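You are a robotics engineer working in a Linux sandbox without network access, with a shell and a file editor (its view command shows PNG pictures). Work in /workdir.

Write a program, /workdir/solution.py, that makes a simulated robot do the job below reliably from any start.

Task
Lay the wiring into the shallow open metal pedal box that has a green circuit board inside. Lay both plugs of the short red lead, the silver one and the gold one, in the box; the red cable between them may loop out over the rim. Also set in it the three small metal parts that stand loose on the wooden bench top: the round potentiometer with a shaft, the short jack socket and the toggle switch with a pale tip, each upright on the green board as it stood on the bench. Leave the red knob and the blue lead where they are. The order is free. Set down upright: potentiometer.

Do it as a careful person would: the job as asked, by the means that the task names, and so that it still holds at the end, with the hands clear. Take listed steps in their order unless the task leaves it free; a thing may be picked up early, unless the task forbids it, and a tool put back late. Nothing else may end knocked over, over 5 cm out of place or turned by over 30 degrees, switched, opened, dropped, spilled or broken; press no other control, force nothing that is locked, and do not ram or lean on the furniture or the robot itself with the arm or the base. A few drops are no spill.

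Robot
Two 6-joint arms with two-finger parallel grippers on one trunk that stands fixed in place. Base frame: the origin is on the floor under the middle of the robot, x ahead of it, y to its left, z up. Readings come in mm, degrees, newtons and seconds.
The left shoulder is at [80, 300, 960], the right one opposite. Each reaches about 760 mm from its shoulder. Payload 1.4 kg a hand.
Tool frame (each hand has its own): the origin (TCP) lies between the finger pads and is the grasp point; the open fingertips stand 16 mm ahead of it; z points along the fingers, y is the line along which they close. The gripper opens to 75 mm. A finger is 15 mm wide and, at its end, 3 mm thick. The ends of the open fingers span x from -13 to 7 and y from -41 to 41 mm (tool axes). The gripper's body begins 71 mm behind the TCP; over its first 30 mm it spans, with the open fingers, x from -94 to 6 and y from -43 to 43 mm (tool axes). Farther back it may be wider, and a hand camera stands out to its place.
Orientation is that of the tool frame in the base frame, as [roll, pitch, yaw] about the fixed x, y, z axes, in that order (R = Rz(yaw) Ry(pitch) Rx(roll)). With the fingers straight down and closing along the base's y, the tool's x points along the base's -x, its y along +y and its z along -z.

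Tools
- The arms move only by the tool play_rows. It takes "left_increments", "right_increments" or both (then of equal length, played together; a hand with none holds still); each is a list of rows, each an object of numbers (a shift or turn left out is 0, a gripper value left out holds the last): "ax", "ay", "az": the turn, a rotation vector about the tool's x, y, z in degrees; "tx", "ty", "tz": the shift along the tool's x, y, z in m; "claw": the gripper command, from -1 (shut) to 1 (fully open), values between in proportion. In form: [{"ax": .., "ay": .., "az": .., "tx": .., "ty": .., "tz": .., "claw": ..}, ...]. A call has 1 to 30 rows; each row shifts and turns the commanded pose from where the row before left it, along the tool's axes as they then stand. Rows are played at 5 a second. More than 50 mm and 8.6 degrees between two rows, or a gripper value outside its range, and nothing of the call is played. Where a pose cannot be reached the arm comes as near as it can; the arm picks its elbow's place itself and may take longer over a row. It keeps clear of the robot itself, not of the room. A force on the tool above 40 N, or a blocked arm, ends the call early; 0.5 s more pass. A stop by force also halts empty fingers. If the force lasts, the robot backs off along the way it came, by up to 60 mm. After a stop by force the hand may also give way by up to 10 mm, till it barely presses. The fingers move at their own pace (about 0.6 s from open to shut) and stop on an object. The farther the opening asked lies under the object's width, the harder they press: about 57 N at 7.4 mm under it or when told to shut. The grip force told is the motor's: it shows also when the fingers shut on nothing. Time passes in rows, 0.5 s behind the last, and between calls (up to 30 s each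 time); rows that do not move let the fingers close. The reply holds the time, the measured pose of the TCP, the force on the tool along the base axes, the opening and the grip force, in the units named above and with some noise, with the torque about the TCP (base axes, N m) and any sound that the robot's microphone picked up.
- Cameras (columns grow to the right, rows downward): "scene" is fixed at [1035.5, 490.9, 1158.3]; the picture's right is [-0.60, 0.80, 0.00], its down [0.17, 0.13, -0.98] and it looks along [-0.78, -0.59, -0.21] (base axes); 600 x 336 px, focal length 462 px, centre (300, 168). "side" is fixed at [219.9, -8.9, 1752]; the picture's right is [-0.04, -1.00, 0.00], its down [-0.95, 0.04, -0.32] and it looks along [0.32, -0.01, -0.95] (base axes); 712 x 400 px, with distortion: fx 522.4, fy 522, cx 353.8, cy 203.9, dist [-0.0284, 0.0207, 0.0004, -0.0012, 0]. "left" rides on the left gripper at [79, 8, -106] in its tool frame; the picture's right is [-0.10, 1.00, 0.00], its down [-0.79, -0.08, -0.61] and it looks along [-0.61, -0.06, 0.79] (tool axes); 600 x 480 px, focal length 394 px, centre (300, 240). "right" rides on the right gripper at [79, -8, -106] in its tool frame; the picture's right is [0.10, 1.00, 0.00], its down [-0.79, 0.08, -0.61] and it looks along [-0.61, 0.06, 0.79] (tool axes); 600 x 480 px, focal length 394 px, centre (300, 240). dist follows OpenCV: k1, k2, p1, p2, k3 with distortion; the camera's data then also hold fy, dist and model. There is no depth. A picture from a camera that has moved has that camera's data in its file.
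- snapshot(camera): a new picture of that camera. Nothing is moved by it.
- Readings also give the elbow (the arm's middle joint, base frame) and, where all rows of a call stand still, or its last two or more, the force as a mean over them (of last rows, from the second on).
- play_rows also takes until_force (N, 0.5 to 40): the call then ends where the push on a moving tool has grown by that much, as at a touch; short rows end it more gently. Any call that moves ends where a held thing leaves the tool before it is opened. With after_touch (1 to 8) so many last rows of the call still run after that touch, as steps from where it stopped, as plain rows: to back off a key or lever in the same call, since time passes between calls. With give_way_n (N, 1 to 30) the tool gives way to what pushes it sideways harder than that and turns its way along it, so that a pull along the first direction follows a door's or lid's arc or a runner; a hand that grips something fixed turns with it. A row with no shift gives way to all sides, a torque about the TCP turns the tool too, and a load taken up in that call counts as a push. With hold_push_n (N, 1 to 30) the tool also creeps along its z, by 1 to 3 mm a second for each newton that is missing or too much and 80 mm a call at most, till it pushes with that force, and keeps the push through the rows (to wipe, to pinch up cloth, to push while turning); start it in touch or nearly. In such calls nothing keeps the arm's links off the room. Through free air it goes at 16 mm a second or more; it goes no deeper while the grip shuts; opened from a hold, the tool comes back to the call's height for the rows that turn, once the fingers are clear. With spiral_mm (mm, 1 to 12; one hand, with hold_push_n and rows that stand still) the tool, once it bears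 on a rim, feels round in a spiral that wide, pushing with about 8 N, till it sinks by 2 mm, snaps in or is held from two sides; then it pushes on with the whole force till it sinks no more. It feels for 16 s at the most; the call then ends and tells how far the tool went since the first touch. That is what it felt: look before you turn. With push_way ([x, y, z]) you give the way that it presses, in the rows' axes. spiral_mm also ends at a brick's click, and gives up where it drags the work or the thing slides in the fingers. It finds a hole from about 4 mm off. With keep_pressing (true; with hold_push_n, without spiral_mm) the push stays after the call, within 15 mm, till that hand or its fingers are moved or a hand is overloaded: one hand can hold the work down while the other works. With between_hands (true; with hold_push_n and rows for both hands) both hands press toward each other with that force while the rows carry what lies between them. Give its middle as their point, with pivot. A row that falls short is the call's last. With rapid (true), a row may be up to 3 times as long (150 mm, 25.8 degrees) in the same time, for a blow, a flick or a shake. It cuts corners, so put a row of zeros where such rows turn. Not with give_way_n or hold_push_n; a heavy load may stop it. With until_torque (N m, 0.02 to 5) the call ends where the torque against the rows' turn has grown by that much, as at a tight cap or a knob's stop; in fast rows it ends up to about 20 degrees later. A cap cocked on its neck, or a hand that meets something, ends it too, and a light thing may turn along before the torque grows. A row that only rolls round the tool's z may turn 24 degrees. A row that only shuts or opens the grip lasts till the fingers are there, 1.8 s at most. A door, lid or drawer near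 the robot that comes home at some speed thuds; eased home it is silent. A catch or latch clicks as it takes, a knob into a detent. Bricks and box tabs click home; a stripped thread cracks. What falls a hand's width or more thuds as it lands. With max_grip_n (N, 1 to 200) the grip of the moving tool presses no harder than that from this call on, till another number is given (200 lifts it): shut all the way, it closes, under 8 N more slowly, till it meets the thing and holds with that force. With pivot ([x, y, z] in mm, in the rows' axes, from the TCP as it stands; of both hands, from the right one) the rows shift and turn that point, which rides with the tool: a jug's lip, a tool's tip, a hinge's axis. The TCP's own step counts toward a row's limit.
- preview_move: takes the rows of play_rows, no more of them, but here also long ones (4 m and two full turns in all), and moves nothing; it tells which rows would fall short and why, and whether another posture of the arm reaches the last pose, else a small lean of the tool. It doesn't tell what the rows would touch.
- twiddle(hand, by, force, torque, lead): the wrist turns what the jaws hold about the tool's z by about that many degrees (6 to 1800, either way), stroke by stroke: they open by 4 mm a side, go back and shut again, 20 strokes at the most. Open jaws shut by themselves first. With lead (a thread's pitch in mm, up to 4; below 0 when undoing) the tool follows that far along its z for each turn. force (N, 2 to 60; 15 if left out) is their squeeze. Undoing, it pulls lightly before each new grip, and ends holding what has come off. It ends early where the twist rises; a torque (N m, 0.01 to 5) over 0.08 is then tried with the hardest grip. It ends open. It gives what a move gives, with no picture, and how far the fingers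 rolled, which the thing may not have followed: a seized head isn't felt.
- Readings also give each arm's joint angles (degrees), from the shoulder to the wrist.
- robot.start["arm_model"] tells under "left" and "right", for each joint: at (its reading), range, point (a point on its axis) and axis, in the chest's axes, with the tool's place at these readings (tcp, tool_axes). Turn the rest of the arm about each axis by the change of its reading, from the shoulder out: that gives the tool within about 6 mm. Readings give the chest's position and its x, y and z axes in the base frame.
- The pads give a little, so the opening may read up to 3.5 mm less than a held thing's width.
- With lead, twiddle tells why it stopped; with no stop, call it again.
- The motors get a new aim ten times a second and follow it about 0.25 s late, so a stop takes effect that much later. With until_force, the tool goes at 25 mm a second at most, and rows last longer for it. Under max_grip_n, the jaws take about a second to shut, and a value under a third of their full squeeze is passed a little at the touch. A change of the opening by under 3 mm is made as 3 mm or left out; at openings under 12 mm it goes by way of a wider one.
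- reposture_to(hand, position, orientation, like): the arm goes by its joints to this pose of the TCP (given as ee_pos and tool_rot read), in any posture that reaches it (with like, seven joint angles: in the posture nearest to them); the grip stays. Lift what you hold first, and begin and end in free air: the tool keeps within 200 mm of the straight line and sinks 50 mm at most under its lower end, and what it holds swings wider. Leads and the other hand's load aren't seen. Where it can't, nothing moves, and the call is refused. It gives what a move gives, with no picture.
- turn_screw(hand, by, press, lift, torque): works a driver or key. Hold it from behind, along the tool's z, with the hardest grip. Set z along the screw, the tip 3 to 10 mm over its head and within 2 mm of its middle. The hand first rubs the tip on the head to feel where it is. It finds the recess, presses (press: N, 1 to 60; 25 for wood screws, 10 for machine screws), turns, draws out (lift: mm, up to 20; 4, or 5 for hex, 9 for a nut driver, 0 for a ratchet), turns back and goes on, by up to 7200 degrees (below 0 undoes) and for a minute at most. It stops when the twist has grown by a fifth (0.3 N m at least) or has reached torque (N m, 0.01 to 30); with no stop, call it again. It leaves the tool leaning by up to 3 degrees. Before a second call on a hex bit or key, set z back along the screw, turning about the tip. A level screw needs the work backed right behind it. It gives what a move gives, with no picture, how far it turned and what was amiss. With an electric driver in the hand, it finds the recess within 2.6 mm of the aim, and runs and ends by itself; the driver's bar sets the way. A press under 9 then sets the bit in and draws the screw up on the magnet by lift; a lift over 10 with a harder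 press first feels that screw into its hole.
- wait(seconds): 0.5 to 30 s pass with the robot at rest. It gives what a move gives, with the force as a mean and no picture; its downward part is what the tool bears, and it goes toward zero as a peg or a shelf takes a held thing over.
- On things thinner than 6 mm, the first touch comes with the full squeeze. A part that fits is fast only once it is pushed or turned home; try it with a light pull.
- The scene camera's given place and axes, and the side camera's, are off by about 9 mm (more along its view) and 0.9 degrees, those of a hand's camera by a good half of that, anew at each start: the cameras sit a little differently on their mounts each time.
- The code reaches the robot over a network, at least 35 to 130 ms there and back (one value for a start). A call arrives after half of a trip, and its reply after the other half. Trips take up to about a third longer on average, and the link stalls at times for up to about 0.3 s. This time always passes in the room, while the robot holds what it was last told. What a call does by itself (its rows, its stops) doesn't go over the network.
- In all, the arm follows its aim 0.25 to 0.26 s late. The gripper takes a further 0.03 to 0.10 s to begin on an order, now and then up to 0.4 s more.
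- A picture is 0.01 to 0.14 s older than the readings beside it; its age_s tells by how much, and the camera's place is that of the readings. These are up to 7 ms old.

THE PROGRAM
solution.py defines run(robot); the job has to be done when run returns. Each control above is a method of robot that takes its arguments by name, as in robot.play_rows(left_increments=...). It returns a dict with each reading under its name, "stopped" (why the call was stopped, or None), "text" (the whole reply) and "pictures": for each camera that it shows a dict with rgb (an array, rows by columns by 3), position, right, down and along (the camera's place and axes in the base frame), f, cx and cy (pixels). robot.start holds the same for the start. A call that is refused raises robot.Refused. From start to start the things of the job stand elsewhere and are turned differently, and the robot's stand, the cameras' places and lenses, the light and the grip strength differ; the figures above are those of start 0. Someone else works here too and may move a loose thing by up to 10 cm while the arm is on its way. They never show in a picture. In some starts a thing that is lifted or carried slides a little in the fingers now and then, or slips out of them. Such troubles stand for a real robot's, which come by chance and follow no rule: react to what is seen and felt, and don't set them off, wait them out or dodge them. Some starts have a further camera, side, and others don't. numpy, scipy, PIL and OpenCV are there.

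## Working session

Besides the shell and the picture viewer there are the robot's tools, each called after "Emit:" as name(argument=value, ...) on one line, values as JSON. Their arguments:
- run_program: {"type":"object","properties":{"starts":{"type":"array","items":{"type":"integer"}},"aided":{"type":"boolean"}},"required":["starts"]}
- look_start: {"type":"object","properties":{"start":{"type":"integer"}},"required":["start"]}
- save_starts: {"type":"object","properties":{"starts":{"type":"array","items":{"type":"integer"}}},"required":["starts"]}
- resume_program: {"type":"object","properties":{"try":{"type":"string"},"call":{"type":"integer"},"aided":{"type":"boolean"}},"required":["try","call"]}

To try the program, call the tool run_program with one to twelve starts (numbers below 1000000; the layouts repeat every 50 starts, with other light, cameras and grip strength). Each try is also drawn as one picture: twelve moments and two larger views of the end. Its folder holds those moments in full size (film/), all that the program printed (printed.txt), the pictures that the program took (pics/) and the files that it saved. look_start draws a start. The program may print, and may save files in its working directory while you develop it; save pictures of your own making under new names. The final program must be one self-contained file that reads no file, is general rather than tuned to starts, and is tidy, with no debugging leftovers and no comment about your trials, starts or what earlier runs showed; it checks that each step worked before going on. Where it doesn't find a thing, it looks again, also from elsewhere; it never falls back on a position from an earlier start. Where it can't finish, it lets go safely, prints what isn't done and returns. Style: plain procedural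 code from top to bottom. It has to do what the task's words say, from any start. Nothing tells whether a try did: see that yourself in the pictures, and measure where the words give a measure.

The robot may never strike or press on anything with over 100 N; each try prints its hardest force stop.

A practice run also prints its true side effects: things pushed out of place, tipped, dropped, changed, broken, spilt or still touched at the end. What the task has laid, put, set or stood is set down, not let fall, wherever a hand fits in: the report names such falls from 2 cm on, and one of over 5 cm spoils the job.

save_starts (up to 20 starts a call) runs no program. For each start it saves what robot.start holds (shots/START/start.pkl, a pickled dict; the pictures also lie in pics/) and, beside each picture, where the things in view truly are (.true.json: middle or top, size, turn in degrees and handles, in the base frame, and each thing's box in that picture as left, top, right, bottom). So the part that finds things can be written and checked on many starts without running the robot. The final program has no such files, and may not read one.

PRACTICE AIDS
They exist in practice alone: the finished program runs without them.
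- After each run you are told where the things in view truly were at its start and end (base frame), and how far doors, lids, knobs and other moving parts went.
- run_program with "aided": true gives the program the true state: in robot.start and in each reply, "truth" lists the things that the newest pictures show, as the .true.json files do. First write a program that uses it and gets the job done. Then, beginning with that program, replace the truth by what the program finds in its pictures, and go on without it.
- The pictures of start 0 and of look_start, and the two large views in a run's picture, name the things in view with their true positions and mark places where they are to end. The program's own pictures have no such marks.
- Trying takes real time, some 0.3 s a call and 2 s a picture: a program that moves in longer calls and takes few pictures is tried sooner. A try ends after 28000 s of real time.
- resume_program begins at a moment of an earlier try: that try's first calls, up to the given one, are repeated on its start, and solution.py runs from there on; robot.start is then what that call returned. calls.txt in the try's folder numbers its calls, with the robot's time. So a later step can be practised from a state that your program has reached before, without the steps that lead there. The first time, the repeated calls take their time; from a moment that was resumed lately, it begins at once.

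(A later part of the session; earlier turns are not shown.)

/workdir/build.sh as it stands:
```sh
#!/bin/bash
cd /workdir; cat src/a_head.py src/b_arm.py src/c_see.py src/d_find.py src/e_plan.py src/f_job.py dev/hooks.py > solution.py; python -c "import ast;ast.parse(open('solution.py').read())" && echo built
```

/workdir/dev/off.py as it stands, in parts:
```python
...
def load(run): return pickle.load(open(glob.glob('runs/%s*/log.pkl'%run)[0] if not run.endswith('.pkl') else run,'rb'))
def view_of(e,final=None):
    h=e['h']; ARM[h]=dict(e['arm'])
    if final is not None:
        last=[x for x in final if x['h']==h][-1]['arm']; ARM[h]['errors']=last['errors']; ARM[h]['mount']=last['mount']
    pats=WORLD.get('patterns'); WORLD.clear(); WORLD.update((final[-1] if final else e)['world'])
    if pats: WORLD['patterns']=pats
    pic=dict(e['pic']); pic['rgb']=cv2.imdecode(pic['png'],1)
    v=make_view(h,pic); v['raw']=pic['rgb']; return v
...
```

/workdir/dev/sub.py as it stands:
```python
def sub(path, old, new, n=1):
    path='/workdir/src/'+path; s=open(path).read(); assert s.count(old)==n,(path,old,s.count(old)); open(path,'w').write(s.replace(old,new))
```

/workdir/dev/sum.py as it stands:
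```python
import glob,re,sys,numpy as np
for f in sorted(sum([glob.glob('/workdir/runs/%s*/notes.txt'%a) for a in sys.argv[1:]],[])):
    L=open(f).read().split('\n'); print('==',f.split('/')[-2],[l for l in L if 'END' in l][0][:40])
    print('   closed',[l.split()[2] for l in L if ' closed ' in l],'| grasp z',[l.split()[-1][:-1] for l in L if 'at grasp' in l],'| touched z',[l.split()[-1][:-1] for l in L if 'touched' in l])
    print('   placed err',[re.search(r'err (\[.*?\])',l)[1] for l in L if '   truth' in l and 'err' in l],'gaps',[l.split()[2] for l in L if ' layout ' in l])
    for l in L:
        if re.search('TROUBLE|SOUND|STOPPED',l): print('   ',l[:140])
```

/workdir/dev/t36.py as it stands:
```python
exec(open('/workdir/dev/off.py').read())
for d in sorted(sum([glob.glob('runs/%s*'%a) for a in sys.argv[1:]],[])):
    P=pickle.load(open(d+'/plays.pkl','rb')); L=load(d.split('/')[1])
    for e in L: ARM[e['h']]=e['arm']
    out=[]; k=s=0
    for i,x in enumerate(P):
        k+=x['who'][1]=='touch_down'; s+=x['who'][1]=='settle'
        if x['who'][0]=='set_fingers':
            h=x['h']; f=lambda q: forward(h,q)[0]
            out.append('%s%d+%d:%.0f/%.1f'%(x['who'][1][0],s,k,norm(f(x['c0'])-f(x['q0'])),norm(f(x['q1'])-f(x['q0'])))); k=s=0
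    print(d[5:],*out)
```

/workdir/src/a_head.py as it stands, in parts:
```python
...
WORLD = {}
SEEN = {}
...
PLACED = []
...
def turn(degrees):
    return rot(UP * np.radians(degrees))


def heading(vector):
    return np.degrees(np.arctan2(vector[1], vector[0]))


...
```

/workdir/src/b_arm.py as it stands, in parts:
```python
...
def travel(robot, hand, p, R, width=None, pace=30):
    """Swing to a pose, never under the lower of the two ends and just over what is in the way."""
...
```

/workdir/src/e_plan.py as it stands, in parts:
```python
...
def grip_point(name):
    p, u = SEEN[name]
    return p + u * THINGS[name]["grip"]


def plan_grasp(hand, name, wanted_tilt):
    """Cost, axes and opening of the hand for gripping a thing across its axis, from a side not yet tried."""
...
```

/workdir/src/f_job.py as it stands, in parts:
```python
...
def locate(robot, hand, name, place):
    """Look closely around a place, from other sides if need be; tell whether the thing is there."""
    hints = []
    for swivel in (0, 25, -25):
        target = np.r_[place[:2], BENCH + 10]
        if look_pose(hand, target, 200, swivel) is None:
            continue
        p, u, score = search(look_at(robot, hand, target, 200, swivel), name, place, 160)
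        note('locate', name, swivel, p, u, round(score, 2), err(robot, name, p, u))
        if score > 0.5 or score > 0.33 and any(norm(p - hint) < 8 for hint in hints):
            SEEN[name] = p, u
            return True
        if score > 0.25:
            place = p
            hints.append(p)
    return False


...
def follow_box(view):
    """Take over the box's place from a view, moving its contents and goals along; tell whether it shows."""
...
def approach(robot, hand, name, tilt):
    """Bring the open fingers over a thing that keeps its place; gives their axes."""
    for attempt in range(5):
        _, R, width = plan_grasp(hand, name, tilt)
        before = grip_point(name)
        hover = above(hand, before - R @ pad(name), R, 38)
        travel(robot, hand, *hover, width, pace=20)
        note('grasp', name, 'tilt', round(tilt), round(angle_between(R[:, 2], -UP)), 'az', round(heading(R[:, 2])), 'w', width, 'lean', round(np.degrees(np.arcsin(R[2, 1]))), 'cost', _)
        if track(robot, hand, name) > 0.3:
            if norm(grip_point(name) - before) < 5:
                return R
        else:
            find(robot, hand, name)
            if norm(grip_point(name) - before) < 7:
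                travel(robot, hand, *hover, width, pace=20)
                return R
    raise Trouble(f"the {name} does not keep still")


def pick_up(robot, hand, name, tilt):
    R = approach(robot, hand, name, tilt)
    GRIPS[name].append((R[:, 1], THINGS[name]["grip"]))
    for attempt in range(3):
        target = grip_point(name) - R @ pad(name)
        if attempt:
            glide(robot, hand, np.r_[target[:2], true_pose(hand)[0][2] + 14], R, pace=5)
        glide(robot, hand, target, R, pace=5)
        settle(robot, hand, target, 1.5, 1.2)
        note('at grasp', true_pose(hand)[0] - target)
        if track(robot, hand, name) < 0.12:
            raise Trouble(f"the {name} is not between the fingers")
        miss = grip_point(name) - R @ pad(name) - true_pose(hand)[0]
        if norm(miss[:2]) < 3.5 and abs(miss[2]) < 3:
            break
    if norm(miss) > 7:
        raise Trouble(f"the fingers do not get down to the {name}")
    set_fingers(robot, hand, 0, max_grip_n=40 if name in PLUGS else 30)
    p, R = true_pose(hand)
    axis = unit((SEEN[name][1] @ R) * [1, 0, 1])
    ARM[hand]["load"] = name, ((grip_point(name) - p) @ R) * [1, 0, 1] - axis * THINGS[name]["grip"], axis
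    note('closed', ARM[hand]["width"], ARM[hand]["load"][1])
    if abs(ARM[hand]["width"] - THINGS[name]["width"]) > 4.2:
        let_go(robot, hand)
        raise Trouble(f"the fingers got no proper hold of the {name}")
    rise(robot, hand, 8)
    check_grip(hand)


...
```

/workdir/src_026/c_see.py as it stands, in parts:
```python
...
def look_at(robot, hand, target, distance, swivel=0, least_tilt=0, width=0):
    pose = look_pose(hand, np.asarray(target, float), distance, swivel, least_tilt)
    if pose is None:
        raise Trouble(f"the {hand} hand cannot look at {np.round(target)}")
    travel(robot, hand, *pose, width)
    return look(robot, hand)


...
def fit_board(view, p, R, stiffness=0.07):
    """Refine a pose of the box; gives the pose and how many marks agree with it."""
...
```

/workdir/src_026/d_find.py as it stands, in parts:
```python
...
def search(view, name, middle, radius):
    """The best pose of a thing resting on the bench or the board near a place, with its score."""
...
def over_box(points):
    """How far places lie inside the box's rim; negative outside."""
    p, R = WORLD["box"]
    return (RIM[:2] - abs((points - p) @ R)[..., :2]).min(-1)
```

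Emit:
run_program(starts=[115,79,110,109,225,116], aided=true)

```text
start 115: the program ran to its end; ended at 275 s after 173 calls; force stops 0; side effects: none; picture: runs/027_start115/film.png
truly, at the start (base frame, mm): red lead silver plug middle [463.0, -185.0, 867.0], turned -90.0 degrees; open pedal chassis middle [543.0, -48.0, 880.0], turned -31.0 degrees; red lead gold plug middle [463.0, -245.0, 867.0], turned 90.0 degrees; potentiometer middle [494.0, 140.0, 875.0], turned -172.0 degrees; spare jack middle [429.0, 130.0, 868.0], turned -163.0 degrees; spare toggle middle [505.0, 85.0, 880.0], turned 161.0 degrees; blue lead silver plug middle [463.0, -325.0, 867.0], turned -90.0 degrees; spare knob middle [470.0, 230.0, 867.0], turned 90.0 degrees; blue lead gold plug middle [463.0, -385.0, 867.0], turned 90.0 degrees; blue lead middle [575.0, -349.0, 864.0]; red lead middle [575.0, -209.0, 864.0]; rechargeable battery middle [500.0, -505.0, 889.0], turned -90.0 degrees; rechargeable battery middle [500.0, -535.0, 889.0], turned -90.0 degrees; battery holder middle [500.0, -550.0, 871.0], turned -90.0 degrees; rechargeable battery middle [500.0, -565.0, 889.0], turned -90.0 degrees; guitar lead silver plug middle [681.0, -157.0, 867.0], turned 151.0 degrees
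truly, at the end (base frame, mm): red lead silver plug middle [545.0, -31.0, 895.0], turned 100.0 degrees; open pedal chassis middle [543.0, -48.0, 880.0], turned -31.0 degrees; red lead gold plug middle [529.0, -63.0, 895.0], turned 84.0 degrees; potentiometer middle [502.0, -29.0, 903.0], turned 157.0 degrees; spare jack middle [544.0, -15.0, 896.0], turned 180.0 degrees; spare toggle middle [520.0, -4.0, 908.0], turned 155.0 degrees; blue lead gold plug middle [463.0, -385.0, 867.0], turned 90.0 degrees; blue lead silver plug middle [463.0, -325.0, 867.0], turned -90.0 degrees; spare knob middle [470.0, 230.0, 867.0], turned 90.0 degrees; rechargeable battery middle [500.0, -505.0, 889.0], turned -90.0 degrees; rechargeable battery middle [500.0, -535.0, 889.0], turned -90.0 degrees; battery holder middle [500.0, -550.0, 871.0], turned -90.0 degrees; rechargeable battery middle [500.0, -565.0, 889.0], turned -90.0 degrees; blue lead middle [575.0, -349.0, 864.0]; rechargeable battery middle [500.0, -595.0, 889.0], turned -90.0 degrees; battery tester middle [680.0, -500.0, 901.0], turned -90.0 degrees
truly, parts that move: tuner power switch turns from -12 (shut) to 12 (open) degrees: -12 at the start, -12 to -12 on the way, -12 at the end; guitar tone knob turns from 0 (shut) to 300 (open) degrees: 300 at the start, 300 to 300 on the way, 300 at the end
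The jack is in the box.
The potentiometer is in the box.
The toggle is in the box.
The silver plug is in the box.
The gold plug is in the box.

start 79: the program ran to its end; ended at 295 s after 187 calls; force stops 0; side effects: none; picture: runs/027_start79/film.png
truly, at the start (base frame, mm): red lead silver plug middle [463.0, -135.0, 867.0], turned -90.0 degrees; open pedal chassis middle [538.0, -10.0, 880.0], turned -26.0 degrees; red lead gold plug middle [463.0, -195.0, 867.0], turned 90.0 degrees; potentiometer middle [536.0, 121.0, 875.0], turned -87.0 degrees; spare jack middle [466.0, 208.0, 868.0], turned -123.0 degrees; spare toggle middle [579.0, 207.0, 880.0], turned -161.0 degrees; spare knob middle [470.0, 280.0, 867.0], turned 90.0 degrees; blue lead silver plug middle [463.0, -275.0, 867.0], turned -90.0 degrees; blue lead gold plug middle [463.0, -335.0, 867.0], turned 90.0 degrees; blue lead middle [575.0, -299.0, 864.0]; rechargeable battery middle [500.0, -455.0, 889.0], turned -90.0 degrees; battery holder middle [500.0, -500.0, 871.0], turned -90.0 degrees; red lead middle [575.0, -159.0, 864.0]; rechargeable battery middle [500.0, -515.0, 889.0], turned -90.0 degrees; rechargeable battery middle [500.0, -545.0, 889.0], turned -90.0 degrees; battery tester middle [680.0, -450.0, 901.0], turned -90.0 degrees
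truly, at the end (base frame, mm): red lead silver plug middle [534.0, 4.0, 896.0], turned 122.0 degrees; open pedal chassis middle [541.0, -5.0, 880.0], turned -22.0 degrees; red lead gold plug middle [541.0, -25.0, 896.0], turned 108.0 degrees; potentiometer middle [507.0, 7.0, 903.0], turned -110.0 degrees; spare jack middle [537.0, 24.0, 896.0], turned -121.0 degrees; spare toggle middle [511.0, 36.0, 908.0], turned 173.0 degrees; blue lead gold plug middle [463.0, -335.0, 867.0], turned 90.0 degrees; spare knob middle [470.0, 280.0, 867.0], turned 90.0 degrees; blue lead silver plug middle [463.0, -275.0, 867.0], turned -90.0 degrees; rechargeable battery middle [500.0, -455.0, 889.0], turned -90.0 degrees; rechargeable battery middle [500.0, -485.0, 889.0], turned -90.0 degrees; rechargeable battery middle [500.0, -515.0, 889.0], turned -90.0 degrees; battery holder middle [500.0, -500.0, 871.0], turned -90.0 degrees; rechargeable battery middle [500.0, -545.0, 889.0], turned -90.0 degrees; blue lead middle [575.0, -299.0, 864.0]; guitar pickup middle [490.0, -670.0, 869.0], turned -100.0 degrees
truly, parts that move: tuner power switch turns from -12 (shut) to 12 (open) degrees: -12 at the start, -12 to -12 on the way, -12 at the end; guitar volume knob turns from 0 (shut) to 300 (open) degrees: 300 at the start, 300 to 300 on the way, 300 at the end; battery tester contact arm turns from 0 (shut) to 110 (open) degrees: -0 at the start, -0 to -0 on the way, -0 at the end
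Trouble: the fingers do not get down to the gold plug
Trouble: the fingers do not get down to the gold plug
The jack is in the box.
The potentiometer is in the box.
The toggle is in the box.
The silver plug is in the box.
The gold plug is in the box.

start 110: the program ran to its end; ended at 280 s after 179 calls; force stops 0; side effects: none; picture: runs/027_start110/film.png
truly, at the start (base frame, mm): red lead silver plug middle [513.0, -185.0, 867.0], turned -90.0 degrees; open pedal chassis middle [606.0, -6.0, 880.0], turned -122.0 degrees; red lead gold plug middle [513.0, -245.0, 867.0], turned 90.0 degrees; potentiometer middle [542.0, 110.0, 875.0], turned 61.0 degrees; spare jack middle [529.0, 187.0, 868.0], turned 2.0 degrees; spare toggle middle [674.0, 206.0, 880.0], turned -26.0 degrees; blue lead silver plug middle [513.0, -325.0, 867.0], turned -90.0 degrees; spare knob middle [520.0, 230.0, 867.0], turned 90.0 degrees; blue lead gold plug middle [513.0, -385.0, 867.0], turned 90.0 degrees; blue lead middle [625.0, -349.0, 864.0]; red lead middle [625.0, -209.0, 864.0]; rechargeable battery middle [550.0, -505.0, 889.0], turned -90.0 degrees; rechargeable battery middle [550.0, -535.0, 889.0], turned -90.0 degrees; battery holder middle [550.0, -550.0, 871.0], turned -90.0 degrees; rechargeable battery middle [550.0, -565.0, 889.0], turned -90.0 degrees; rechargeable battery middle [550.0, -595.0, 889.0], turned -90.0 degrees
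truly, at the end (base frame, mm): red lead silver plug middle [605.0, -3.0, 896.0], turned -152.0 degrees; open pedal chassis middle [606.0, -6.0, 880.0], turned -123.0 degrees; red lead gold plug middle [595.0, -33.0, 896.0], turned -113.0 degrees; potentiometer middle [624.0, 23.0, 903.0], turned 56.0 degrees; spare jack middle [573.0, -1.0, 896.0], turned -38.0 degrees; spare toggle middle [588.0, 15.0, 908.0], turned -28.0 degrees; blue lead gold plug middle [513.0, -385.0, 867.0], turned 90.0 degrees; blue lead silver plug middle [513.0, -325.0, 867.0], turned -90.0 degrees; spare knob middle [520.0, 230.0, 867.0], turned 90.0 degrees; rechargeable battery middle [550.0, -505.0, 889.0], turned -90.0 degrees; rechargeable battery middle [550.0, -535.0, 889.0], turned -90.0 degrees; battery holder middle [550.0, -550.0, 871.0], turned -90.0 degrees; rechargeable battery middle [550.0, -565.0, 889.0], turned -90.0 degrees; rechargeable battery middle [550.0, -595.0, 889.0], turned -90.0 degrees; blue lead middle [625.0, -349.0, 864.0]; guitar pickup middle [540.0, -720.0, 869.0], turned -100.0 degrees
truly, parts that move: tuner power switch turns from -12 (shut) to 12 (open) degrees: -12 at the start, -12 to -12 on the way, -12 at the end; guitar volume knob turns from 0 (shut) to 300 (open) degrees: 300 at the start, 300 to 300 on the way, 300 at the end; guitar tone knob turns from 0 (shut) to 300 (open) degrees: 300 at the start, 300 to 300 on the way, 300 at the end; guitar sixth string slides from 0 (shut) to 3 (open) mm: -0 at the start, -0 to -0 on the way, -0 at the end
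The jack is in the box.
The potentiometer is in the box.
The toggle is in the box.
The silver plug is in the box.
The gold plug is in the box.

start 109: the program ran to its end; ended at 244 s after 147 calls; force stops 0; side effects: none; picture: runs/027_start109/film.png
truly, at the start (base frame, mm): red lead silver plug middle [463.0, -235.0, 867.0], turned -90.0 degrees; open pedal chassis middle [550.0, -120.0, 880.0], turned 180.0 degrees; red lead gold plug middle [463.0, -295.0, 867.0], turned 90.0 degrees; potentiometer middle [522.0, -32.0, 875.0], turned -54.0 degrees; spare jack middle [416.0, 129.0, 868.0], turned -75.0 degrees; spare toggle middle [437.0, 4.0, 880.0], turned 6.0 degrees; blue lead silver plug middle [463.0, -375.0, 867.0], turned -90.0 degrees; spare knob middle [470.0, 180.0, 867.0], turned 90.0 degrees; blue lead gold plug middle [463.0, -435.0, 867.0], turned 90.0 degrees; red lead middle [575.0, -259.0, 864.0]; blue lead middle [575.0, -399.0, 864.0]; rechargeable battery middle [500.0, -555.0, 889.0], turned -90.0 degrees; guitar lead silver plug middle [681.0, -207.0, 867.0], turned 151.0 degrees; rechargeable battery middle [500.0, -585.0, 889.0], turned -90.0 degrees; battery holder middle [500.0, -600.0, 871.0], turned -90.0 degrees; rechargeable battery middle [500.0, -615.0, 889.0], turned -90.0 degrees
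truly, at the end (base frame, mm): red lead silver plug middle [563.0, -122.0, 896.0], turned 108.0 degrees; open pedal chassis middle [550.0, -120.0, 880.0], turned -180.0 degrees; red lead gold plug middle [561.0, -147.0, 895.0], turned 92.0 degrees; potentiometer middle [535.0, -103.0, 903.0], turned -60.0 degrees; spare jack middle [562.0, -93.0, 896.0], turned -79.0 degrees; spare toggle middle [508.0, -117.0, 908.0], turned 1.0 degrees; blue lead silver plug middle [463.0, -375.0, 867.0], turned -90.0 degrees; blue lead gold plug middle [463.0, -435.0, 867.0], turned 90.0 degrees; spare knob middle [470.0, 180.0, 867.0], turned 90.0 degrees; rechargeable battery middle [500.0, -555.0, 889.0], turned -90.0 degrees; blue lead middle [575.0, -399.0, 864.0]; rechargeable battery middle [500.0, -585.0, 889.0], turned -90.0 degrees; battery holder middle [500.0, -600.0, 871.0], turned -90.0 degrees; rechargeable battery middle [500.0, -615.0, 889.0], turned -90.0 degrees; rechargeable battery middle [500.0, -645.0, 889.0], turned -90.0 degrees; guitar lead silver plug middle [689.0, -206.0, 868.0], turned -31.0 degrees
truly, parts that move: tuner power switch turns from -12 (shut) to 12 (open) degrees: -12 at the start, -12 to -12 on the way, -12 at the end
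The jack is in the box.
The potentiometer is in the box.
The toggle is in the box.
The silver plug is in the box.
The gold plug is in the box.

start 225: the program ran to its end; ended at 244 s after 155 calls; force stops 0; side effects: none; picture: runs/027_start225/film.png
truly, at the start (base frame, mm): red lead silver plug middle [513.0, -235.0, 867.0], turned -90.0 degrees; open pedal chassis middle [600.0, -120.0, 880.0], turned 180.0 degrees; red lead gold plug middle [513.0, -295.0, 867.0], turned 90.0 degrees; potentiometer middle [573.0, -38.0, 875.0], turned -122.0 degrees; spare jack middle [498.0, 34.0, 868.0], turned -63.0 degrees; spare toggle middle [693.0, 141.0, 880.0], turned 150.0 degrees; blue lead silver plug middle [513.0, -375.0, 867.0], turned -90.0 degrees; spare knob middle [520.0, 180.0, 867.0], turned 90.0 degrees; blue lead gold plug middle [513.0, -435.0, 867.0], turned 90.0 degrees; red lead middle [625.0, -259.0, 864.0]; blue lead middle [625.0, -399.0, 864.0]; rechargeable battery middle [550.0, -555.0, 889.0], turned -90.0 degrees; rechargeable battery middle [550.0, -585.0, 889.0], turned -90.0 degrees; battery holder middle [550.0, -600.0, 871.0], turned -90.0 degrees; guitar lead silver plug middle [731.0, -207.0, 867.0], turned 151.0 degrees; rechargeable battery middle [550.0, -615.0, 889.0], turned -90.0 degrees
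truly, at the end (base frame, mm): red lead silver plug middle [615.0, -116.0, 896.0], turned 101.0 degrees; open pedal chassis middle [600.0, -120.0, 880.0], turned -180.0 degrees; red lead gold plug middle [614.0, -142.0, 895.0], turned 88.0 degrees; potentiometer middle [602.0, -95.0, 903.0], turned -124.0 degrees; spare jack middle [580.0, -108.0, 896.0], turned -70.0 degrees; spare toggle middle [560.0, -127.0, 908.0], turned 130.0 degrees; blue lead silver plug middle [513.0, -375.0, 867.0], turned -90.0 degrees; blue lead gold plug middle [513.0, -435.0, 867.0], turned 90.0 degrees; spare knob middle [520.0, 180.0, 867.0], turned 90.0 degrees; rechargeable battery middle [550.0, -555.0, 889.0], turned -90.0 degrees; rechargeable battery middle [550.0, -585.0, 889.0], turned -90.0 degrees; blue lead middle [625.0, -399.0, 864.0]; battery holder middle [550.0, -600.0, 871.0], turned -90.0 degrees; rechargeable battery middle [550.0, -615.0, 889.0], turned -90.0 degrees; rechargeable battery middle [550.0, -645.0, 889.0], turned -90.0 degrees
truly, parts that move: tuner power switch turns from -12 (shut) to 12 (open) degrees: -12 at the start, -12 to -12 on the way, -12 at the end; guitar volume knob turns from 0 (shut) to 300 (open) degrees: 300 at the start, 300 to 300 on the way, 300 at the end; guitar tone knob turns from 0 (shut) to 300 (open) degrees: 300 at the start, 300 to 300 on the way, 300 at the end; guitar sixth string slides from 0 (shut) to 3 (open) mm: -0 at the start, -0 to -0 on the way, -0 at the end
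The jack is in the box.
The potentiometer is in the box.
The toggle is in the box.
The silver plug is in the box.
The gold plug is in the box.

start 116: the program ran to its end; ended at 281 s after 182 calls; force stops 0; side effects: none; picture: runs/027_start116/film.png
truly, at the start (base frame, mm): red lead silver plug middle [463.0, -185.0, 867.0], turned -90.0 degrees; open pedal chassis middle [578.0, -73.0, 880.0], turned 171.0 degrees; red lead gold plug middle [463.0, -245.0, 867.0], turned 90.0 degrees; potentiometer middle [574.0, 109.0, 875.0], turned 151.0 degrees; spare jack middle [510.0, 257.0, 868.0], turned 150.0 degrees; spare toggle middle [487.0, 128.0, 880.0], turned -39.0 degrees; blue lead silver plug middle [463.0, -325.0, 867.0], turned -90.0 degrees; spare knob middle [470.0, 230.0, 867.0], turned 90.0 degrees; blue lead gold plug middle [463.0, -385.0, 867.0], turned 90.0 degrees; blue lead middle [575.0, -349.0, 864.0]; red lead middle [575.0, -209.0, 864.0]; rechargeable battery middle [500.0, -535.0, 889.0], turned -90.0 degrees; battery holder middle [500.0, -550.0, 871.0], turned -90.0 degrees; rechargeable battery middle [500.0, -565.0, 889.0], turned -90.0 degrees; guitar lead silver plug middle [681.0, -157.0, 867.0], turned 151.0 degrees; rechargeable battery middle [500.0, -595.0, 889.0], turned -90.0 degrees
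truly, at the end (base frame, mm): red lead silver plug middle [591.0, -74.0, 896.0], turned 101.0 degrees; open pedal chassis middle [580.0, -70.0, 880.0], turned 174.0 degrees; red lead gold plug middle [591.0, -100.0, 897.0], turned 61.0 degrees; potentiometer middle [579.0, -45.0, 903.0], turned 137.0 degrees; spare jack middle [537.0, -83.0, 896.0], turned 117.0 degrees; spare toggle middle [553.0, -63.0, 908.0], turned -48.0 degrees; blue lead gold plug middle [463.0, -385.0, 867.0], turned 90.0 degrees; blue lead silver plug middle [463.0, -325.0, 867.0], turned -90.0 degrees; spare knob middle [470.0, 230.0, 867.0], turned 90.0 degrees; rechargeable battery middle [500.0, -505.0, 889.0], turned -90.0 degrees; rechargeable battery middle [500.0, -535.0, 889.0], turned -90.0 degrees; battery holder middle [500.0, -550.0, 871.0], turned -90.0 degrees; rechargeable battery middle [500.0, -565.0, 889.0], turned -90.0 degrees; blue lead middle [575.0, -349.0, 864.0]; rechargeable battery middle [500.0, -595.0, 889.0], turned -90.0 degrees; battery tester middle [680.0, -500.0, 901.0], turned -90.0 degrees
truly, parts that move: tuner power switch turns from -12 (shut) to 12 (open) degrees: -12 at the start, -12 to -12 on the way, -12 at the end; battery tester contact arm turns from 0 (shut) to 110 (open) degrees: -0 at the start, -0 to -0 on the way, -0 at the end
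Trouble: the fingers do not get down to the gold plug
The jack is in the box.
The potentiometer is in the box.
The toggle is in the box.
The silver plug is in the box.
The gold plug is in the box.
```

```bash
cd /workdir && python dev/sum.py 027; python dev/t36.py 027; grep -h " grip \|grasp gold" runs/027*/notes.txt; sed -n '/===== gold plug/,$p' runs/027_start79/notes.txt | grep -v inspect | cut -c1-150;  sed -n '/===== gold plug/,$p' runs/027_start116/notes.txt | grep -v inspect | cut -c1-150; cat dev/show.py
```

```text
== 027_start109 [46] END 243.8 147 cpu 22.53 ['jack', 'p
   closed ['7.8', '4.7', '6.8', '14.0', '13.5'] | grasp z ['-0.2', '0.1', '0.8', '-1.2', '1.3'] | touched z ['', '', '0.2', '1.4', '0.3']
   placed err ['[ 0.6 -0.3 -1.5]', '[ 4.3 -3.9 -0.5]', '[ 4.9 -5.9 -0.5]', '[-0.3 -0.1  0. ]', '[ 1.8 -1.7  0. ]'] gaps ['6.6', '6.5', '1.2', '2.1', '1.5']
== 027_start110 [55] END 279.7 179 cpu 24.53 ['jack', 'p
   closed ['7.6', '4.8', '6.2', '14.0', '13.4'] | grasp z ['-0.6', '-1.1', '0.4', '0.1', '3.9', '4.9', '4.9'] | touched z ['0.9', '1.3', '1.4', '2.2', '0.8']
   placed err ['[ 2.  -1.5 -0.5]', '[-0.7  2.  -0.5]', '[ 4.4  1.1 -1.5]', '[-6.2 -3.7  0. ]', '[ 0.8 -1.9  0. ]'] gaps ['4.8', '4.1', '4.5', '3.1', '2.5']
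== 027_start115 [54] END 274.6 173 cpu 24.81 ['jack', 'p
   closed ['7.8', '4.7', '6.6', '13.7', '13.3'] | grasp z ['0.5', '-0.6', '1.2', '', '0.5', '3.9', '4.8', '4.7'] | touched z ['0.4', '', '-0.5', '1.3', '0.7']
   placed err ['[ 1.4 -0.6 -0.5]', '[ 2.  -2.1 -0.5]', '[ 5.7 -2.5 -1.5]', '[-1.6 -1.3  1. ]', '[ 1.7 -2.4  1. ]'] gaps ['5.5', '5.6', '3.9', '1.2', '1.2']
== 027_start116 [59] END 281.3 182 cpu 27.34 ['jack', 'p
   closed ['7.9', '4.5', '6.7', '13.9', '13.3'] | grasp z ['-0.5', '0.5', '-1.2', '0.6', '18.6', '19.1', '19.2', '3.7', '', '4.6'] | touched z ['0.8', '-0.8', '-0.2', '1.9', '0.5']
   placed err ['[ 2.2 -1.8 -0.5]', '[ 2.4 -2.7 -0.5]', '[ 2.7 -1.1 -0.5]', '[-1.6  1.8 -1. ]', '[-0.   1.4  1. ]'] gaps ['6.6', '3.7', '4.3', '3.8', '0.8', '2.2']
    [48] TROUBLE the fingers do not get down to the gold plug
== 027_start225 [47] END 243.6 155 cpu 23.61 ['jack', 'p
   closed ['7.8', '4.6', '6.5', '14.0', '13.5'] | grasp z ['0.4', '', '-0.9', '0.1', '0.7'] | touched z ['0.5', '0.2', '0.3', '2.8', '0.8']
   placed err ['[ 5.  -3.1 -1.5]', '[ 4.1 -1.2 -1.5]', '[ 3.5 -0.7 -0.5]', '[-4.  -4.1  0. ]', '[-1.5 -2.4  1. ]'] gaps ['6.0', '4.8', '4.7', '4.6', '2.4']
== 027_start79 [64] END 294.7 187 cpu 29.9 ['jack', 'po
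   closed ['7.8', '4.8', '6.0', '13.5', '13.5'] | grasp z ['-0.6', '-0.9', '', '0.9', '', '18.4', '14.7', '', '5.7', '6.8', ''] | touched z ['1.1', '1.2', '-0.5', '1.2', '1.2']
   placed err ['[ 0.9  0.3 -0.5]', '[-0.5 -0.1 -0.5]', '[ 4.6 -2.1 -0.5]', '[0.2 1.1 0. ]', '[0.4 2.5 0. ]'] gaps ['5.0', '4.8', '4.1', '-0.0', '0.7', '-1.8', '-1.7']
    [51] TROUBLE the fingers do not get down to the gold plug
    [57] TROUBLE the fingers do not get down to the gold plug
027_start109 p2+0:8/1.8 l0+2:4/0.4 p0+0:6/1.2 l0+0:9/0.6 p1+0:4/2.3 l0+2:6/1.3 p1+0:3/0.2 l1+1:6/0.2 p6+0:5/1.2 l2+1:6/0.4
027_start110 p0+0:3/3.4 l5+0:5/0.5 p0+0:3/0.6 l1+1:9/0.6 p1+0:9/2.0 l0+1:8/0.4 p1+0:5/0.1 l2+6:4/2.9 p6+0:5/0.5 l0+1:8/2.7
027_start115 p1+0:6/0.4 l0+1:7/0.4 p1+0:4/1.6 l0+1:6/0.2 p2+0:5/0.2 l1+2:5/0.6 p2+0:6/0.5 l2+3:5/0.2 p5+0:5/1.0 l1+2:9/3.2
027_start116 p0+0:3/0.9 l0+0:9/0.1 p1+0:4/0.8 l0+2:6/0.9 p0+0:2/0.2 l0+1:6/0.2 p0+0:2/0.6 l1+3:5/3.1 p7+0:5/0.1 l1+2:9/2.1
027_start225 p1+0:3/1.2 l3+0:3/6.1 p1+0:7/2.2 l0+2:9/0.5 p2+0:8/0.3 l0+3:9/1.0 p1+0:5/1.1 l0+2:5/1.8 p3+0:5/0.2 l5+0:3/0.9
027_start79 p0+0:3/2.3 l0+2:9/0.8 p0+0:2/0.2 l0+1:6/0.3 p2+0:4/0.5 l0+2:8/0.8 p2+0:3/0.6 l2+1:6/3.1 p4+0:4/0.3 l1+1:7/1.6
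[35] grip silver plug {2: 0.5, -7: 3.6, -14: 6.1, 11: 3.6}
[41] grip gold plug {2: 10.3, -7: 10.5, -14: 11.6, 11: 15.5}
[41] grasp gold plug tilt 35 37 az 29 w 30 lean 10 cost 10.39
[37] grip silver plug {2: 0.6, -7: 3.8, -14: 6.3, 11: 3.7}
[47] grip gold plug {2: 10.9, -7: 15.6, -14: 20.2, 11: 12.5}
[47] grasp gold plug tilt 46 49 az 43 w 37 lean 24 cost 10.58
[48] grasp gold plug tilt 46 51 az 45 w 37 lean 24 cost 7.4
[40] grip silver plug {2: 0.7, -7: 3.8, -14: 6.3, 11: 3.8}
[46] grip gold plug {2: 14.0, -7: 18.7, -14: 16.5, 11: 17.5}
[46] grasp gold plug tilt 38 42 az 42 w 30 lean 24 cost 13.84
[47] grasp gold plug tilt 38 42 az 55 w 24 lean 24 cost 21.84
[36] grip silver plug {2: 0.7, -7: 3.8, -14: 6.3, 11: 3.8}
[43] grip gold plug {2: 13.7, -7: 13.9, -14: 14.7, 11: 21.3}
[43] grasp gold plug tilt 39 45 az 35 w 30 lean 17 cost 13.79
[44] grasp gold plug tilt 39 47 az 38 w 30 lean 24 cost 36.82
[51] grip gold plug {2: 32.3, -7: 23.5, -14: 21.9, 11: 41.8}
[51] grasp gold plug tilt 38 43 az 32 w 30 lean 17 cost 16.96
[35] grip silver plug {2: 0.3, -7: 3.5, -14: 6.0, 11: 3.5}
[41] grip gold plug {2: 12.9, -7: 12.4, -14: 12.9, 11: 20.4}
[41] grasp gold plug tilt 38 43 az 37 w 37 lean 17 cost 9.33
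[42] grasp gold plug tilt 38 43 az 30 w 24 lean 10 cost 16.87
[40] grip silver plug {2: 0.9, -7: 4.1, -14: 6.6, 11: 4.0}
[46] grip gold plug {2: 48.5, -7: 43.2, -14: 22.1, 11: 48.5}
[46] grasp gold plug tilt 45 49 az 57 w 30 lean 24 cost 16.08
[47] grasp gold plug tilt 45 49 az 69 w 30 lean 24 cost 38.07
[53] grip gold plug {2: 46.2, -7: 32.9, -14: 25.5, 11: 42.5}
[53] grasp gold plug tilt 41 48 az 54 w 37 lean 17 cost 14.68
[59] grip gold plug {2: 49.0, -7: 33.8, -14: 31.8, 11: 42.3}
[59] grasp gold plug tilt 39 46 az 42 w 30 lean 0 cost 16.52
[45] ===== gold plug 207.1 131
[46] locate gold plug 0 [583.7 -82.7 866.6] [ 0.8  0.5 -0. ] 0.7 | err [-4.5 -5.  -1.3] tilt 88 yaw -65.0
[46] grip gold plug {2: 48.5, -7: 43.2, -14: 22.1, 11: 48.5}
[46] layout 0.7 [555.9 -24.3 896. ] 14
[46] grasp gold plug tilt 45 49 az 57 w 30 lean 24 cost 16.08
[47] track gold plug [3.9 4.5 0.4] 0.49 | err [-0.6 -0.5 -1.2] tilt 88 yaw -65.0
[47] grasp gold plug tilt 45 49 az 69 w 30 lean 24 cost 38.07
[48] track gold plug [ 0.7  1.9 -0.1] 0.64 | err [ 0.1  1.3 -1.4] tilt 88 yaw -65.0
[48] at grasp [ 3.5  1.5 21. ]
[49] track gold plug [-2.1  2.4 -0.7] 0.57 | err [-0.9  2.6 -2. ] tilt 88 yaw -65.0
[49] at grasp [ 5.4  2.5 18.4]
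[50] track gold plug [ 0.   0.8 -0.2] 0.49 | err [ 3.9  7.5 -2.2] tilt 88 yaw -65.0
[50] at grasp [ 2.9  0.2 14.7]
[51] track gold plug [ 0.9 -0.1 -0.2] 0.53 | err [ 6.2  8.9 -2.5] tilt 88 yaw -65.0
[51] TROUBLE the fingers do not get down to the gold plug
[52] box 34 True [1.6 4.1 0.9] [0.3 0.3 2.9]
[52] ===== gold plug 234.1 148
[53] locate gold plug 0 [587.8 -80.  867.9] [0.8 0.5 0. ] 0.73 | err [ 1.  -3.3 -0.4] tilt 88 yaw -65.0
[53] grip gold plug {2: 46.2, -7: 32.9, -14: 25.5, 11: 42.5}
[53] layout -1.8 [556.8 -19.  896. ] 14
[53] grasp gold plug tilt 41 48 az 54 w 37 lean 17 cost 14.68
[54] track gold plug [1.  2.9 0.2] 0.49 | err [ 2.  -0.5 -0.3] tilt 88 yaw -65.0
[54] at grasp [ 2.4  1.3 14. ]
[55] track gold plug [-1.8  2.3 -1.6] 0.43 | err [ 2.8  3.1 -1.7] tilt 88 yaw -65.0
[55] at grasp [ 2.  -1.6  5.7]
[56] track gold plug [ 0.7  1.7 -0.9] 0.34 | err [ 3.4  5.  -2.6] tilt 88 yaw -65.0
[56] at grasp [ 1.4 -1.5  6.8]
[57] track gold plug [ 1.7  1.5 -0.1] 0.34 | err [ 5.2  6.5 -2.7] tilt 88 yaw -65.0
[57] TROUBLE the fingers do not get down to the gold plug
[58] box 38 True [0.2 0.6 1.3] [0.3 0.4 0.8]
[58] ===== gold plug 259.3 166
[59] locate gold plug 0 [588.8 -79.9 867.2] [0.8 0.5 0. ] 0.71 | err [ 3.1 -2.7 -1.1] tilt 88 yaw -65.0
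[59] grip gold plug {2: 49.0, -7: 33.8, -14: 31.8, 11: 42.3}
[59] layout -1.7 [557.2 -18.4 896. ] 15
[59] grasp gold plug tilt 39 46 az 42 w 30 lean 0 cost 16.52
[60] track gold plug [0.4 2.9 0.9] 0.53 | err [ 3.5  0.2 -0.2] tilt 88 yaw -65.0
[60] at grasp [1.4 0.4 1. ]
[61] track gold plug [-1.1  2.7 -1.2] 0.34 | err [ 2.4  2.9 -1.1] tilt 88 yaw -65.0
[61] closed 13.5 [-5.4  0.  23.5]
[62] load gold plug 1 [-0.1 -0.5  0.8] [0.9 0.4 0. ] 1 0.47 13.5 | err [0.4 0.9 1.2] tilt 87 yaw -81.0
[62] box 18 True [-3.5  2.   1.1] [-2.3 -1.6 -4.7]
[62] release gold plug tilt 46 az 22 miss 6
[62] touched [-0.6 -1.4  1.2]
[63] load gold plug 1 [-0.1  0.3 -0.2] [ 0.9  0.4 -0. ] 1 0.45 13.5 | err [-0.4 -0.6  0.3] tilt 89 yaw -74.0
[63]    truth | err [0.4 2.5 0. ] tilt 89 yaw -74.0
[64] box 29 True [-1.2 -0.6  0.6] [0.2 0.3 0. ]
[64] END 294.7 187 cpu 29.9 ['jack', 'potentiometer', 'toggle', 'silver plug', 'gold plug']
[42] ===== gold plug 200.3 125
[43] locate gold plug 0 [ 599.2 -135.   868.8] [ 1.   0.2 -0. ] 0.64 | err [-5.6 -5.   1.1] tilt 90 yaw -79.0
[43] grip gold plug {2: 13.7, -7: 13.9, -14: 14.7, 11: 21.3}
[43] layout 0.8 [604.7 -94.  896. ] 6
[43] grasp gold plug tilt 39 45 az 35 w 30 lean 17 cost 13.79
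[44] track gold plug [ 3.6  6.7 -0.7] 0.41 | err [-2.   1.5  0.4] tilt 90 yaw -79.0
[44] grasp gold plug tilt 39 47 az 38 w 30 lean 24 cost 36.82
[45] track gold plug [ 3.8 -1.9 -1. ] 0.51 | err [ 1.8 -0.2 -0.8] tilt 90 yaw -79.0
[45] at grasp [ 5.   5.3 18.6]
[46] track gold plug [ 0.3  0.  -0.6] 0.46 | err [ 2.1 -0.2 -1.6] tilt 90 yaw -79.0
[46] at grasp [ 6.7  5.1 19.1]
[47] track gold plug [ 0.   0.8 -0.1] 0.45 | err [ 0.9 -0.6 -1.7] tilt 90 yaw -79.0
[47] at grasp [ 6.2  3.9 19.2]
[48] track gold plug [-1.7 -0.2 -0.1] 0.37 | err [-0.8 -1.  -1.4] tilt 90 yaw -79.0
[48] TROUBLE the fingers do not get down to the gold plug
[49] box 44 True [-0.7 -0.   0.4] [-0.1 -0.1 -0.5]
[50] box 44 True [ 0.8 -0.7  0.1] [ 0.  -0.  -0.1]
[50] ===== gold plug 228.6 144
[51] locate gold plug 0 [ 604.9 -132.6  867.5] [ 1.   0.2 -0. ] 0.7 | err [-0.4 -2.9 -0.3] tilt 90 yaw -79.0
[51] grip gold plug {2: 32.3, -7: 23.5, -14: 21.9, 11: 41.8}
[51] layout 2.2 [605.3 -95.3 896. ] 7
[51] grasp gold plug tilt 38 43 az 32 w 30 lean 17 cost 16.96
[52] track gold plug [1.3 2.7 0.1] 0.45 | err [ 0.9 -0.3 -0.3] tilt 90 yaw -79.0
[52] at grasp [ 0.3 -0.2  3.7]
[53] track gold plug [-1.2  0.6 -1.2] 0.39 | err [-0.3  0.3 -1.5] tilt 90 yaw -79.0
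[53] at grasp [ 1.2 -0.2  5. ]
[54] track gold plug [-0.2  0.9  0.1] 0.35 | err [-0.5  1.2 -1.2] tilt 90 yaw -79.0
[54] at grasp [ 1.  -0.5  4.6]
[55] track gold plug [-1.5  0.5 -0. ] 0.36 | err [-1.9  1.6 -1.2] tilt 90 yaw -79.0
[55] closed 13.3 [-2.5  0.  24.3]
[56] load gold plug 1 [ 2.1 -0.2  1. ] [1.  0.1 0.1] 2 0.42 13.3 | err [-0.4  0.1  0.6] tilt 86 yaw 131.0
[56] box 29 True [1.8 1.2 0.2] [ 0.1 -0.5 -0.4]
[56] release gold plug tilt 40 az 9 miss 1
[56] touched [ 0.2 -1.   0.5]
[57] load gold plug 1 [ 0.2  0.  -0.2] [ 1.   0.1 -0. ] 0 0.37 13.3 | err [-0.4  0.2  0.9] tilt 90 yaw 98.0
[57]    truth | err [-0.   1.4  1. ] tilt 90 yaw 98.0
[58] box 31 True [-1.4  0.5  0.8] [-0.1 -0.1  0.2]
[59] box 22 True [ 1.2 -1.3 -0.2] [-0.1  0.1  0. ]
[59] END 281.3 182 cpu 27.34 ['jack', 'potentiometer', 'toggle', 'silver plug', 'gold plug']
# show.py run cols size idx...   (crops around the fingertips for low views, around the box for inspections)
exec(open('/workdir/dev/off.py').read())
L=load(sys.argv[1]); cols=int(sys.argv[2]); size=int(sys.argv[3]); ims=[]
for a in sys.argv[4:]:
    half=None
    if ':' in a: a,half=a.split(':'); half=int(half)
    e=L[int(a)]; v=view_of(e); p,R=true_pose(e['h'],v['q'])
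    if half==0: im=cv2.resize(v['raw'][::-1,::-1,::-1],(size,size))
    elif 'inspect_box' in e['tag'] or 'calibrate' in e['tag']: im=crop(v,WORLD['box'][0]+UP*30,half or 150,size)
    elif 'look_at' in e['tag']: im=crop(v,v['eye']+v['R']@R.T.dot(R)@np.linalg.inv(v['axes'])@[-0.34,0,0.94]*200,half or 200,size)
    else: im=crop(v,p+R@[0,0,8]-UP*12,half or 130,size)
    ims.append(label(im,'%s %s t%.0f'%(a,e['tag'][1] if e['tag'][1]!='look_at' else e['tag'][2],e['t'])))
sheet(ims,cols)
```

```bash
cd /workdir && cat > dev/t38.py <<'E'
exec(open('/workdir/dev/off.py').read())
def note(*a): pass
for d in sorted(sum([glob.glob('runs/%s*'%a) for a in sys.argv[1:]],[])):
    L=load(d.split('/')[1])
    for i,e in enumerate(L):
        if 'silver plug' in e['placed'] and 'gold plug' not in e['placed'] and (e['tag'][2] in('locate','approach')):
            v=view_of(e); SEEN.clear(); SEEN.update(e['seen']); PLACED[:]=e['placed']
            p0,R0=WORLD['box']; p,R,c=fit_board(v,p0,R0); follow_box(v)
            t=[t for t in e['truth'] if t['name']=='red lead gold plug'][0]; b=e['box']
            g,u,s=search(v,'gold plug',L[i+1]['seen']['gold plug'][0],25)
            if g is None: continue
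            f=lambda bp,R: g-12*u-(bp+R@turn(-b['yaw'])@(np.array(t['centre'])-b['centre']+[0,0,20]))
            print(d[5:],i,e['tag'][2],c,'box shift',WORLD['box'][0]-p0,round(heading(WORLD['box'][1][:,0])-heading(R0[:,0]),1),'err before',f(p0,R0),'after',f(*WORLD['box']))
E
python dev/t38.py 027 026
```

```text
026_start108 51 locate 38 box shift [0.2 0.5 0. ] -0.3 err before [-1.2  0.1 -0.3] after [-0.9 -0.1 -0.3]
026_start108 52 approach 11 box shift [0.4 1.3 0. ] 0.0 err before [ 1.1  0.8 -0.5] after [ 0.7 -0.6 -0.5]
026_start111 45 locate 44 box shift [0.2 0.5 0. ] -0.1 err before [-1.2 -0.  -0.6] after [-1.2 -0.5 -0.6]
026_start111 46 approach 23 box shift [ 1.4 -0.1  0. ] 0.0 err before [ 1.4 -0.9 -0.4] after [ 0.1 -0.8 -0.4]
026_start175 41 locate 48 box shift [-5.1 -5.8  0. ] -359.4 err before [-1.8 -3.4 -0.8] after [ 2.6  2.2 -0.8]
026_start175 42 approach 25 box shift [-1.4  1.7  0. ] 0.0 err before [ 3.7  3.5 -2.2] after [ 5.1  1.8 -2.2]
026_start175 43 approach 35 box shift [0.3 2.8 0. ] -0.0 err before [0.9 2.6 0.6] after [ 0.6 -0.2  0.6]
026_start64 44 locate 23 box shift [-1.  -1.8  0. ] 0.0 err before [ 1.  -1.2 -1.4] after [ 2.   0.6 -1.4]
026_start64 45 approach 17 box shift [0. 0. 0.] 0.0 err before [ 1.2 -2.4 -2.1] after [ 1.2 -2.4 -2.1]
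026_start65 44 locate 37 box shift [ 0.2 -4.6  0. ] -0.1 err before [-0.  -4.4 -4.4] after [-0.1  0.3 -4.4]
026_start65 45 approach 16 box shift [-0.4  2.7  0. ] 0.0 err before [-0.6  2.5 -0.9] after [-0.3 -0.2 -0.9]
026_start65 46 approach 17 box shift [0.2 2.5 0. ] 0.0 err before [ 1.7  4.1 -1.1] after [ 1.5  1.6 -1.1]
026_start65 49 locate 42 box shift [ 1.3 -2.2  0. ] -0.3 err before [ 0.2 -2.6 -0.4] after [-0.7 -0.4 -0.4]
026_start65 50 approach 17 box shift [ 1.7 -0.9  0. ] 0.0 err before [ 3.4  1.6 -1.5] after [ 1.6  2.4 -1.5]
026_start65 55 locate 45 box shift [ 1.3 -1.9  0. ] -0.5 err before [-0.4 -3.3  0.3] after [-0.9 -1.2  0.3]
026_start65 56 approach 15 box shift [0.9 0.5 0. ] 0.0 err before [ 0.6 -0.7  0.8] after [-0.3 -1.2  0.8]
026_start65 61 locate 42 box shift [ 1.6 -2.2  0. ] -0.2 err before [ 0.2 -2.7  0.6] after [-1.1 -0.4  0.6]
026_start65 62 approach 17 box shift [1.7 0.8 0. ] 0.0 err before [1.5 0.5 0.5] after [-0.2 -0.4  0.5]
026_start66 44 locate 56 box shift [-2.4 -3.7  0. ] 0.3 err before [-2.1 -3.8 -3.2] after [-0.2 -0.  -3.2]
026_start66 45 approach 26 box shift [0. 0. 0.] 0.0 err before [ 1.1 -0.9  0.3] after [ 1.1 -0.9  0.3]
026_start66 46 approach 28 box shift [0. 0. 0.] 0.0 err before [ 1.9 -1.2  0. ] after [ 1.9 -1.2  0. ]
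027_start109 41 locate 47 box shift [-2.5 -0.5  0. ] 0.1 err before [-2.   0.1 -1. ] after [ 0.4  0.6 -1. ]
027_start109 42 approach 24 box shift [-0.4  3.4  0. ] 0.0 err before [ 3.9  5.  -2. ] after [ 4.3  1.6 -2. ]
027_start110 47 locate 42 box shift [-0.3  0.1  0. ] 0.1 err before [ 5.8  1.9 -6.2] after [ 5.9  1.8 -6.2]
027_start115 46 locate 32 box shift [2.9 0.7 0. ] 0.4 err before [ 1.  -1.5 -4.1] after [-2.6 -2.4 -4.1]
027_start115 47 approach 13 box shift [-1.3  3.   0. ] 0.0 err before [ 2.8  4.5 -1.7] after [ 4.1  1.4 -1.7]
027_start115 48 approach 17 box shift [-1.4  1.4  0. ] 0.0 err before [ 2.2  2.9 -1.6] after [ 3.6  1.5 -1.6]
027_start116 43 locate 49 box shift [-2.4 -3.4  0. ] -0.1 err before [-4.5 -4.4  0.1] after [-1.9 -1.   0.1]
027_start116 44 approach 25 box shift [-0.9  2.2  0. ] 0.0 err before [ 1.5  3.1 -1.1] after [ 2.3  0.9 -1.1]
027_start116 45 approach 25 box shift [ 1.  -0.4  0. ] 0.0 err before [ 2.3  0.  -1.1] after [ 1.3  0.4 -1.1]
027_start116 51 locate 49 box shift [-0.2 -2.6  0. ] -0.1 err before [-0.4 -2.9 -0.2] after [-0.1 -0.3 -0.2]
027_start116 52 approach 24 box shift [ 0.4 -0.1  0. ] 0.0 err before [ 2.4  0.3 -0.9] after [ 2.   0.4 -0.9]
027_start225 41 locate 47 box shift [-4.6 -7.2  0. ] -359.6 err before [-1.3 -4.4 -0.9] after [ 2.8  2.6 -0.9]
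027_start225 42 approach 29 box shift [-0.1  1.7  0. ] 0.0 err before [ 0.8  1.6 -0.8] after [ 1.  -0.1 -0.8]
027_start225 43 approach 26 box shift [0.6 1.3 0. ] 0.0 err before [2.9 1.7 0.2] after [2.3 0.4 0.2]
027_start79 46 locate 36 box shift [-1.  -3.6  0. ] 0.2 err before [-4.5 -5.  -1.3] after [-3.8 -1.5 -1.3]
027_start79 47 approach 18 box shift [ 1.9 -0.   0. ] 0.0 err before [ 0.3  0.3 -1.6] after [-1.6  0.3 -1.6]
027_start79 48 approach 17 box shift [1.2 1.3 0. ] 0.0 err before [ 0.4  1.7 -1.6] after [-0.9  0.4 -1.6]
027_start79 53 locate 36 box shift [ 1.7 -1.8  0. ] -0.7 err before [ 1.4 -3.2 -0.7] after [ 0.7 -1.1 -0.7]
027_start79 54 approach 14 box shift [ 2.2 -1.   0. ] 0.0 err before [ 4.4  1.7 -1.5] after [ 2.2  2.7 -1.5]
027_start79 59 locate 36 box shift [ 1.9 -1.7  0. ] -0.5 err before [ 2.7 -2.9 -0.7] after [ 1.4 -0.9 -0.7]
027_start79 60 approach 11 box shift [2.8 2.7 0. ] 0.0 err before [ 5.1  2.  -1.1] after [ 2.3 -0.7 -1.1]
```

```bash
cd /workdir && cat > /tmp/ed3.py <<'E'
exec(open('/workdir/dev/sub.py').read())
sub('f_job.py','''        p, u, score = search(look_at(robot, hand, target, 200, swivel), name, place, 160)
''','''        view = look_at(robot, hand, target, 200, swivel)
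        if over_box(target) > -70:
            follow_box(view)
        p, u, score = search(view, name, place, 160)
''')
sub('f_job.py','''    for attempt in range(5):
        _, R, width = plan_grasp(hand, name, tilt)
        before = grip_point(name)
''','''    _, R, width = plan_grasp(hand, name, tilt)
    for attempt in range(5):
        before = grip_point(name)
''')
sub('f_job.py','''                travel(robot, hand, *hover, width, pace=20)
                return R
''','''                travel(robot, hand, *hover, width, pace=20)
                return R
            _, R, width = plan_grasp(hand, name, tilt)
''')
sub('f_job.py','abs(miss[2]) < 3:','abs(miss[2]) < 3 + 8 * abs(R[2, 1]):')
E
python /tmp/ed3.py && ./build.sh && sed -n '/^def approach/,/^def is_holding/p' src/f_job.py; python dev/show.py 027_start79 3 400 46:0 47:0 49 55 61 64
```

```text
built
def approach(robot, hand, name, tilt):
    """Bring the open fingers over a thing that keeps its place; gives their axes."""
    _, R, width = plan_grasp(hand, name, tilt)
    for attempt in range(5):
        before = grip_point(name)
        hover = above(hand, before - R @ pad(name), R, 38)
        travel(robot, hand, *hover, width, pace=20)
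        note('grasp', name, 'tilt', round(tilt), round(angle_between(R[:, 2], -UP)), 'az', round(heading(R[:, 2])), 'w', width, 'lean', round(np.degrees(np.arcsin(R[2, 1]))), 'cost', _)
        if track(robot, hand, name) > 0.3:
            if norm(grip_point(name) - before) < 5:
                return R
        else:
            find(robot, hand, name)
            if norm(grip_point(name) - before) < 7:
                travel(robot, hand, *hover, width, pace=20)
                return R
            _, R, width = plan_grasp(hand, name, tilt)
    raise Trouble(f"the {name} does not keep still")


def pick_up(robot, hand, name, tilt):
    R = approach(robot, hand, name, tilt)
    GRIPS[name].append((R[:, 1], THINGS[name]["grip"]))
    for attempt in range(3):
        target = grip_point(name) - R @ pad(name)
        if attempt:
            glide(robot, hand, np.r_[target[:2], true_pose(hand)[0][2] + 14], R, pace=5)
        glide(robot, hand, target, R, pace=5)
        settle(robot, hand, target, 1.5, 1.2)
        note('at grasp', true_pose(hand)[0] - target)
        if track(robot, hand, name) < 0.12:
            raise Trouble(f"the {name} is not between the fingers")
        miss = grip_point(name) - R @ pad(name) - true_pose(hand)[0]
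        if norm(miss[:2]) < 3.5 and abs(miss[2]) < 3 + 8 * abs(R[2, 1]):
            break
    if norm(miss) > 7:
        raise Trouble(f"the fingers do not get down to the {name}")
    set_fingers(robot, hand, 0, max_grip_n=40 if name in PLUGS else 30)
    p, R = true_pose(hand)
    axis = unit((SEEN[name][1] @ R) * [1, 0, 1])
    ARM[hand]["load"] = name, ((grip_point(name) - p) @ R) * [1, 0, 1] - axis * THINGS[name]["grip"], axis
    note('closed', ARM[hand]["width"], ARM[hand]["load"][1])
    if abs(ARM[hand]["width"] - THINGS[name]["width"]) > 4.2:
        let_go(robot, hand)
        raise Trouble(f"the fingers got no proper hold of the {name}")
    rise(robot, hand, 8)
    check_grip(hand)


def is_holding(hand):
```

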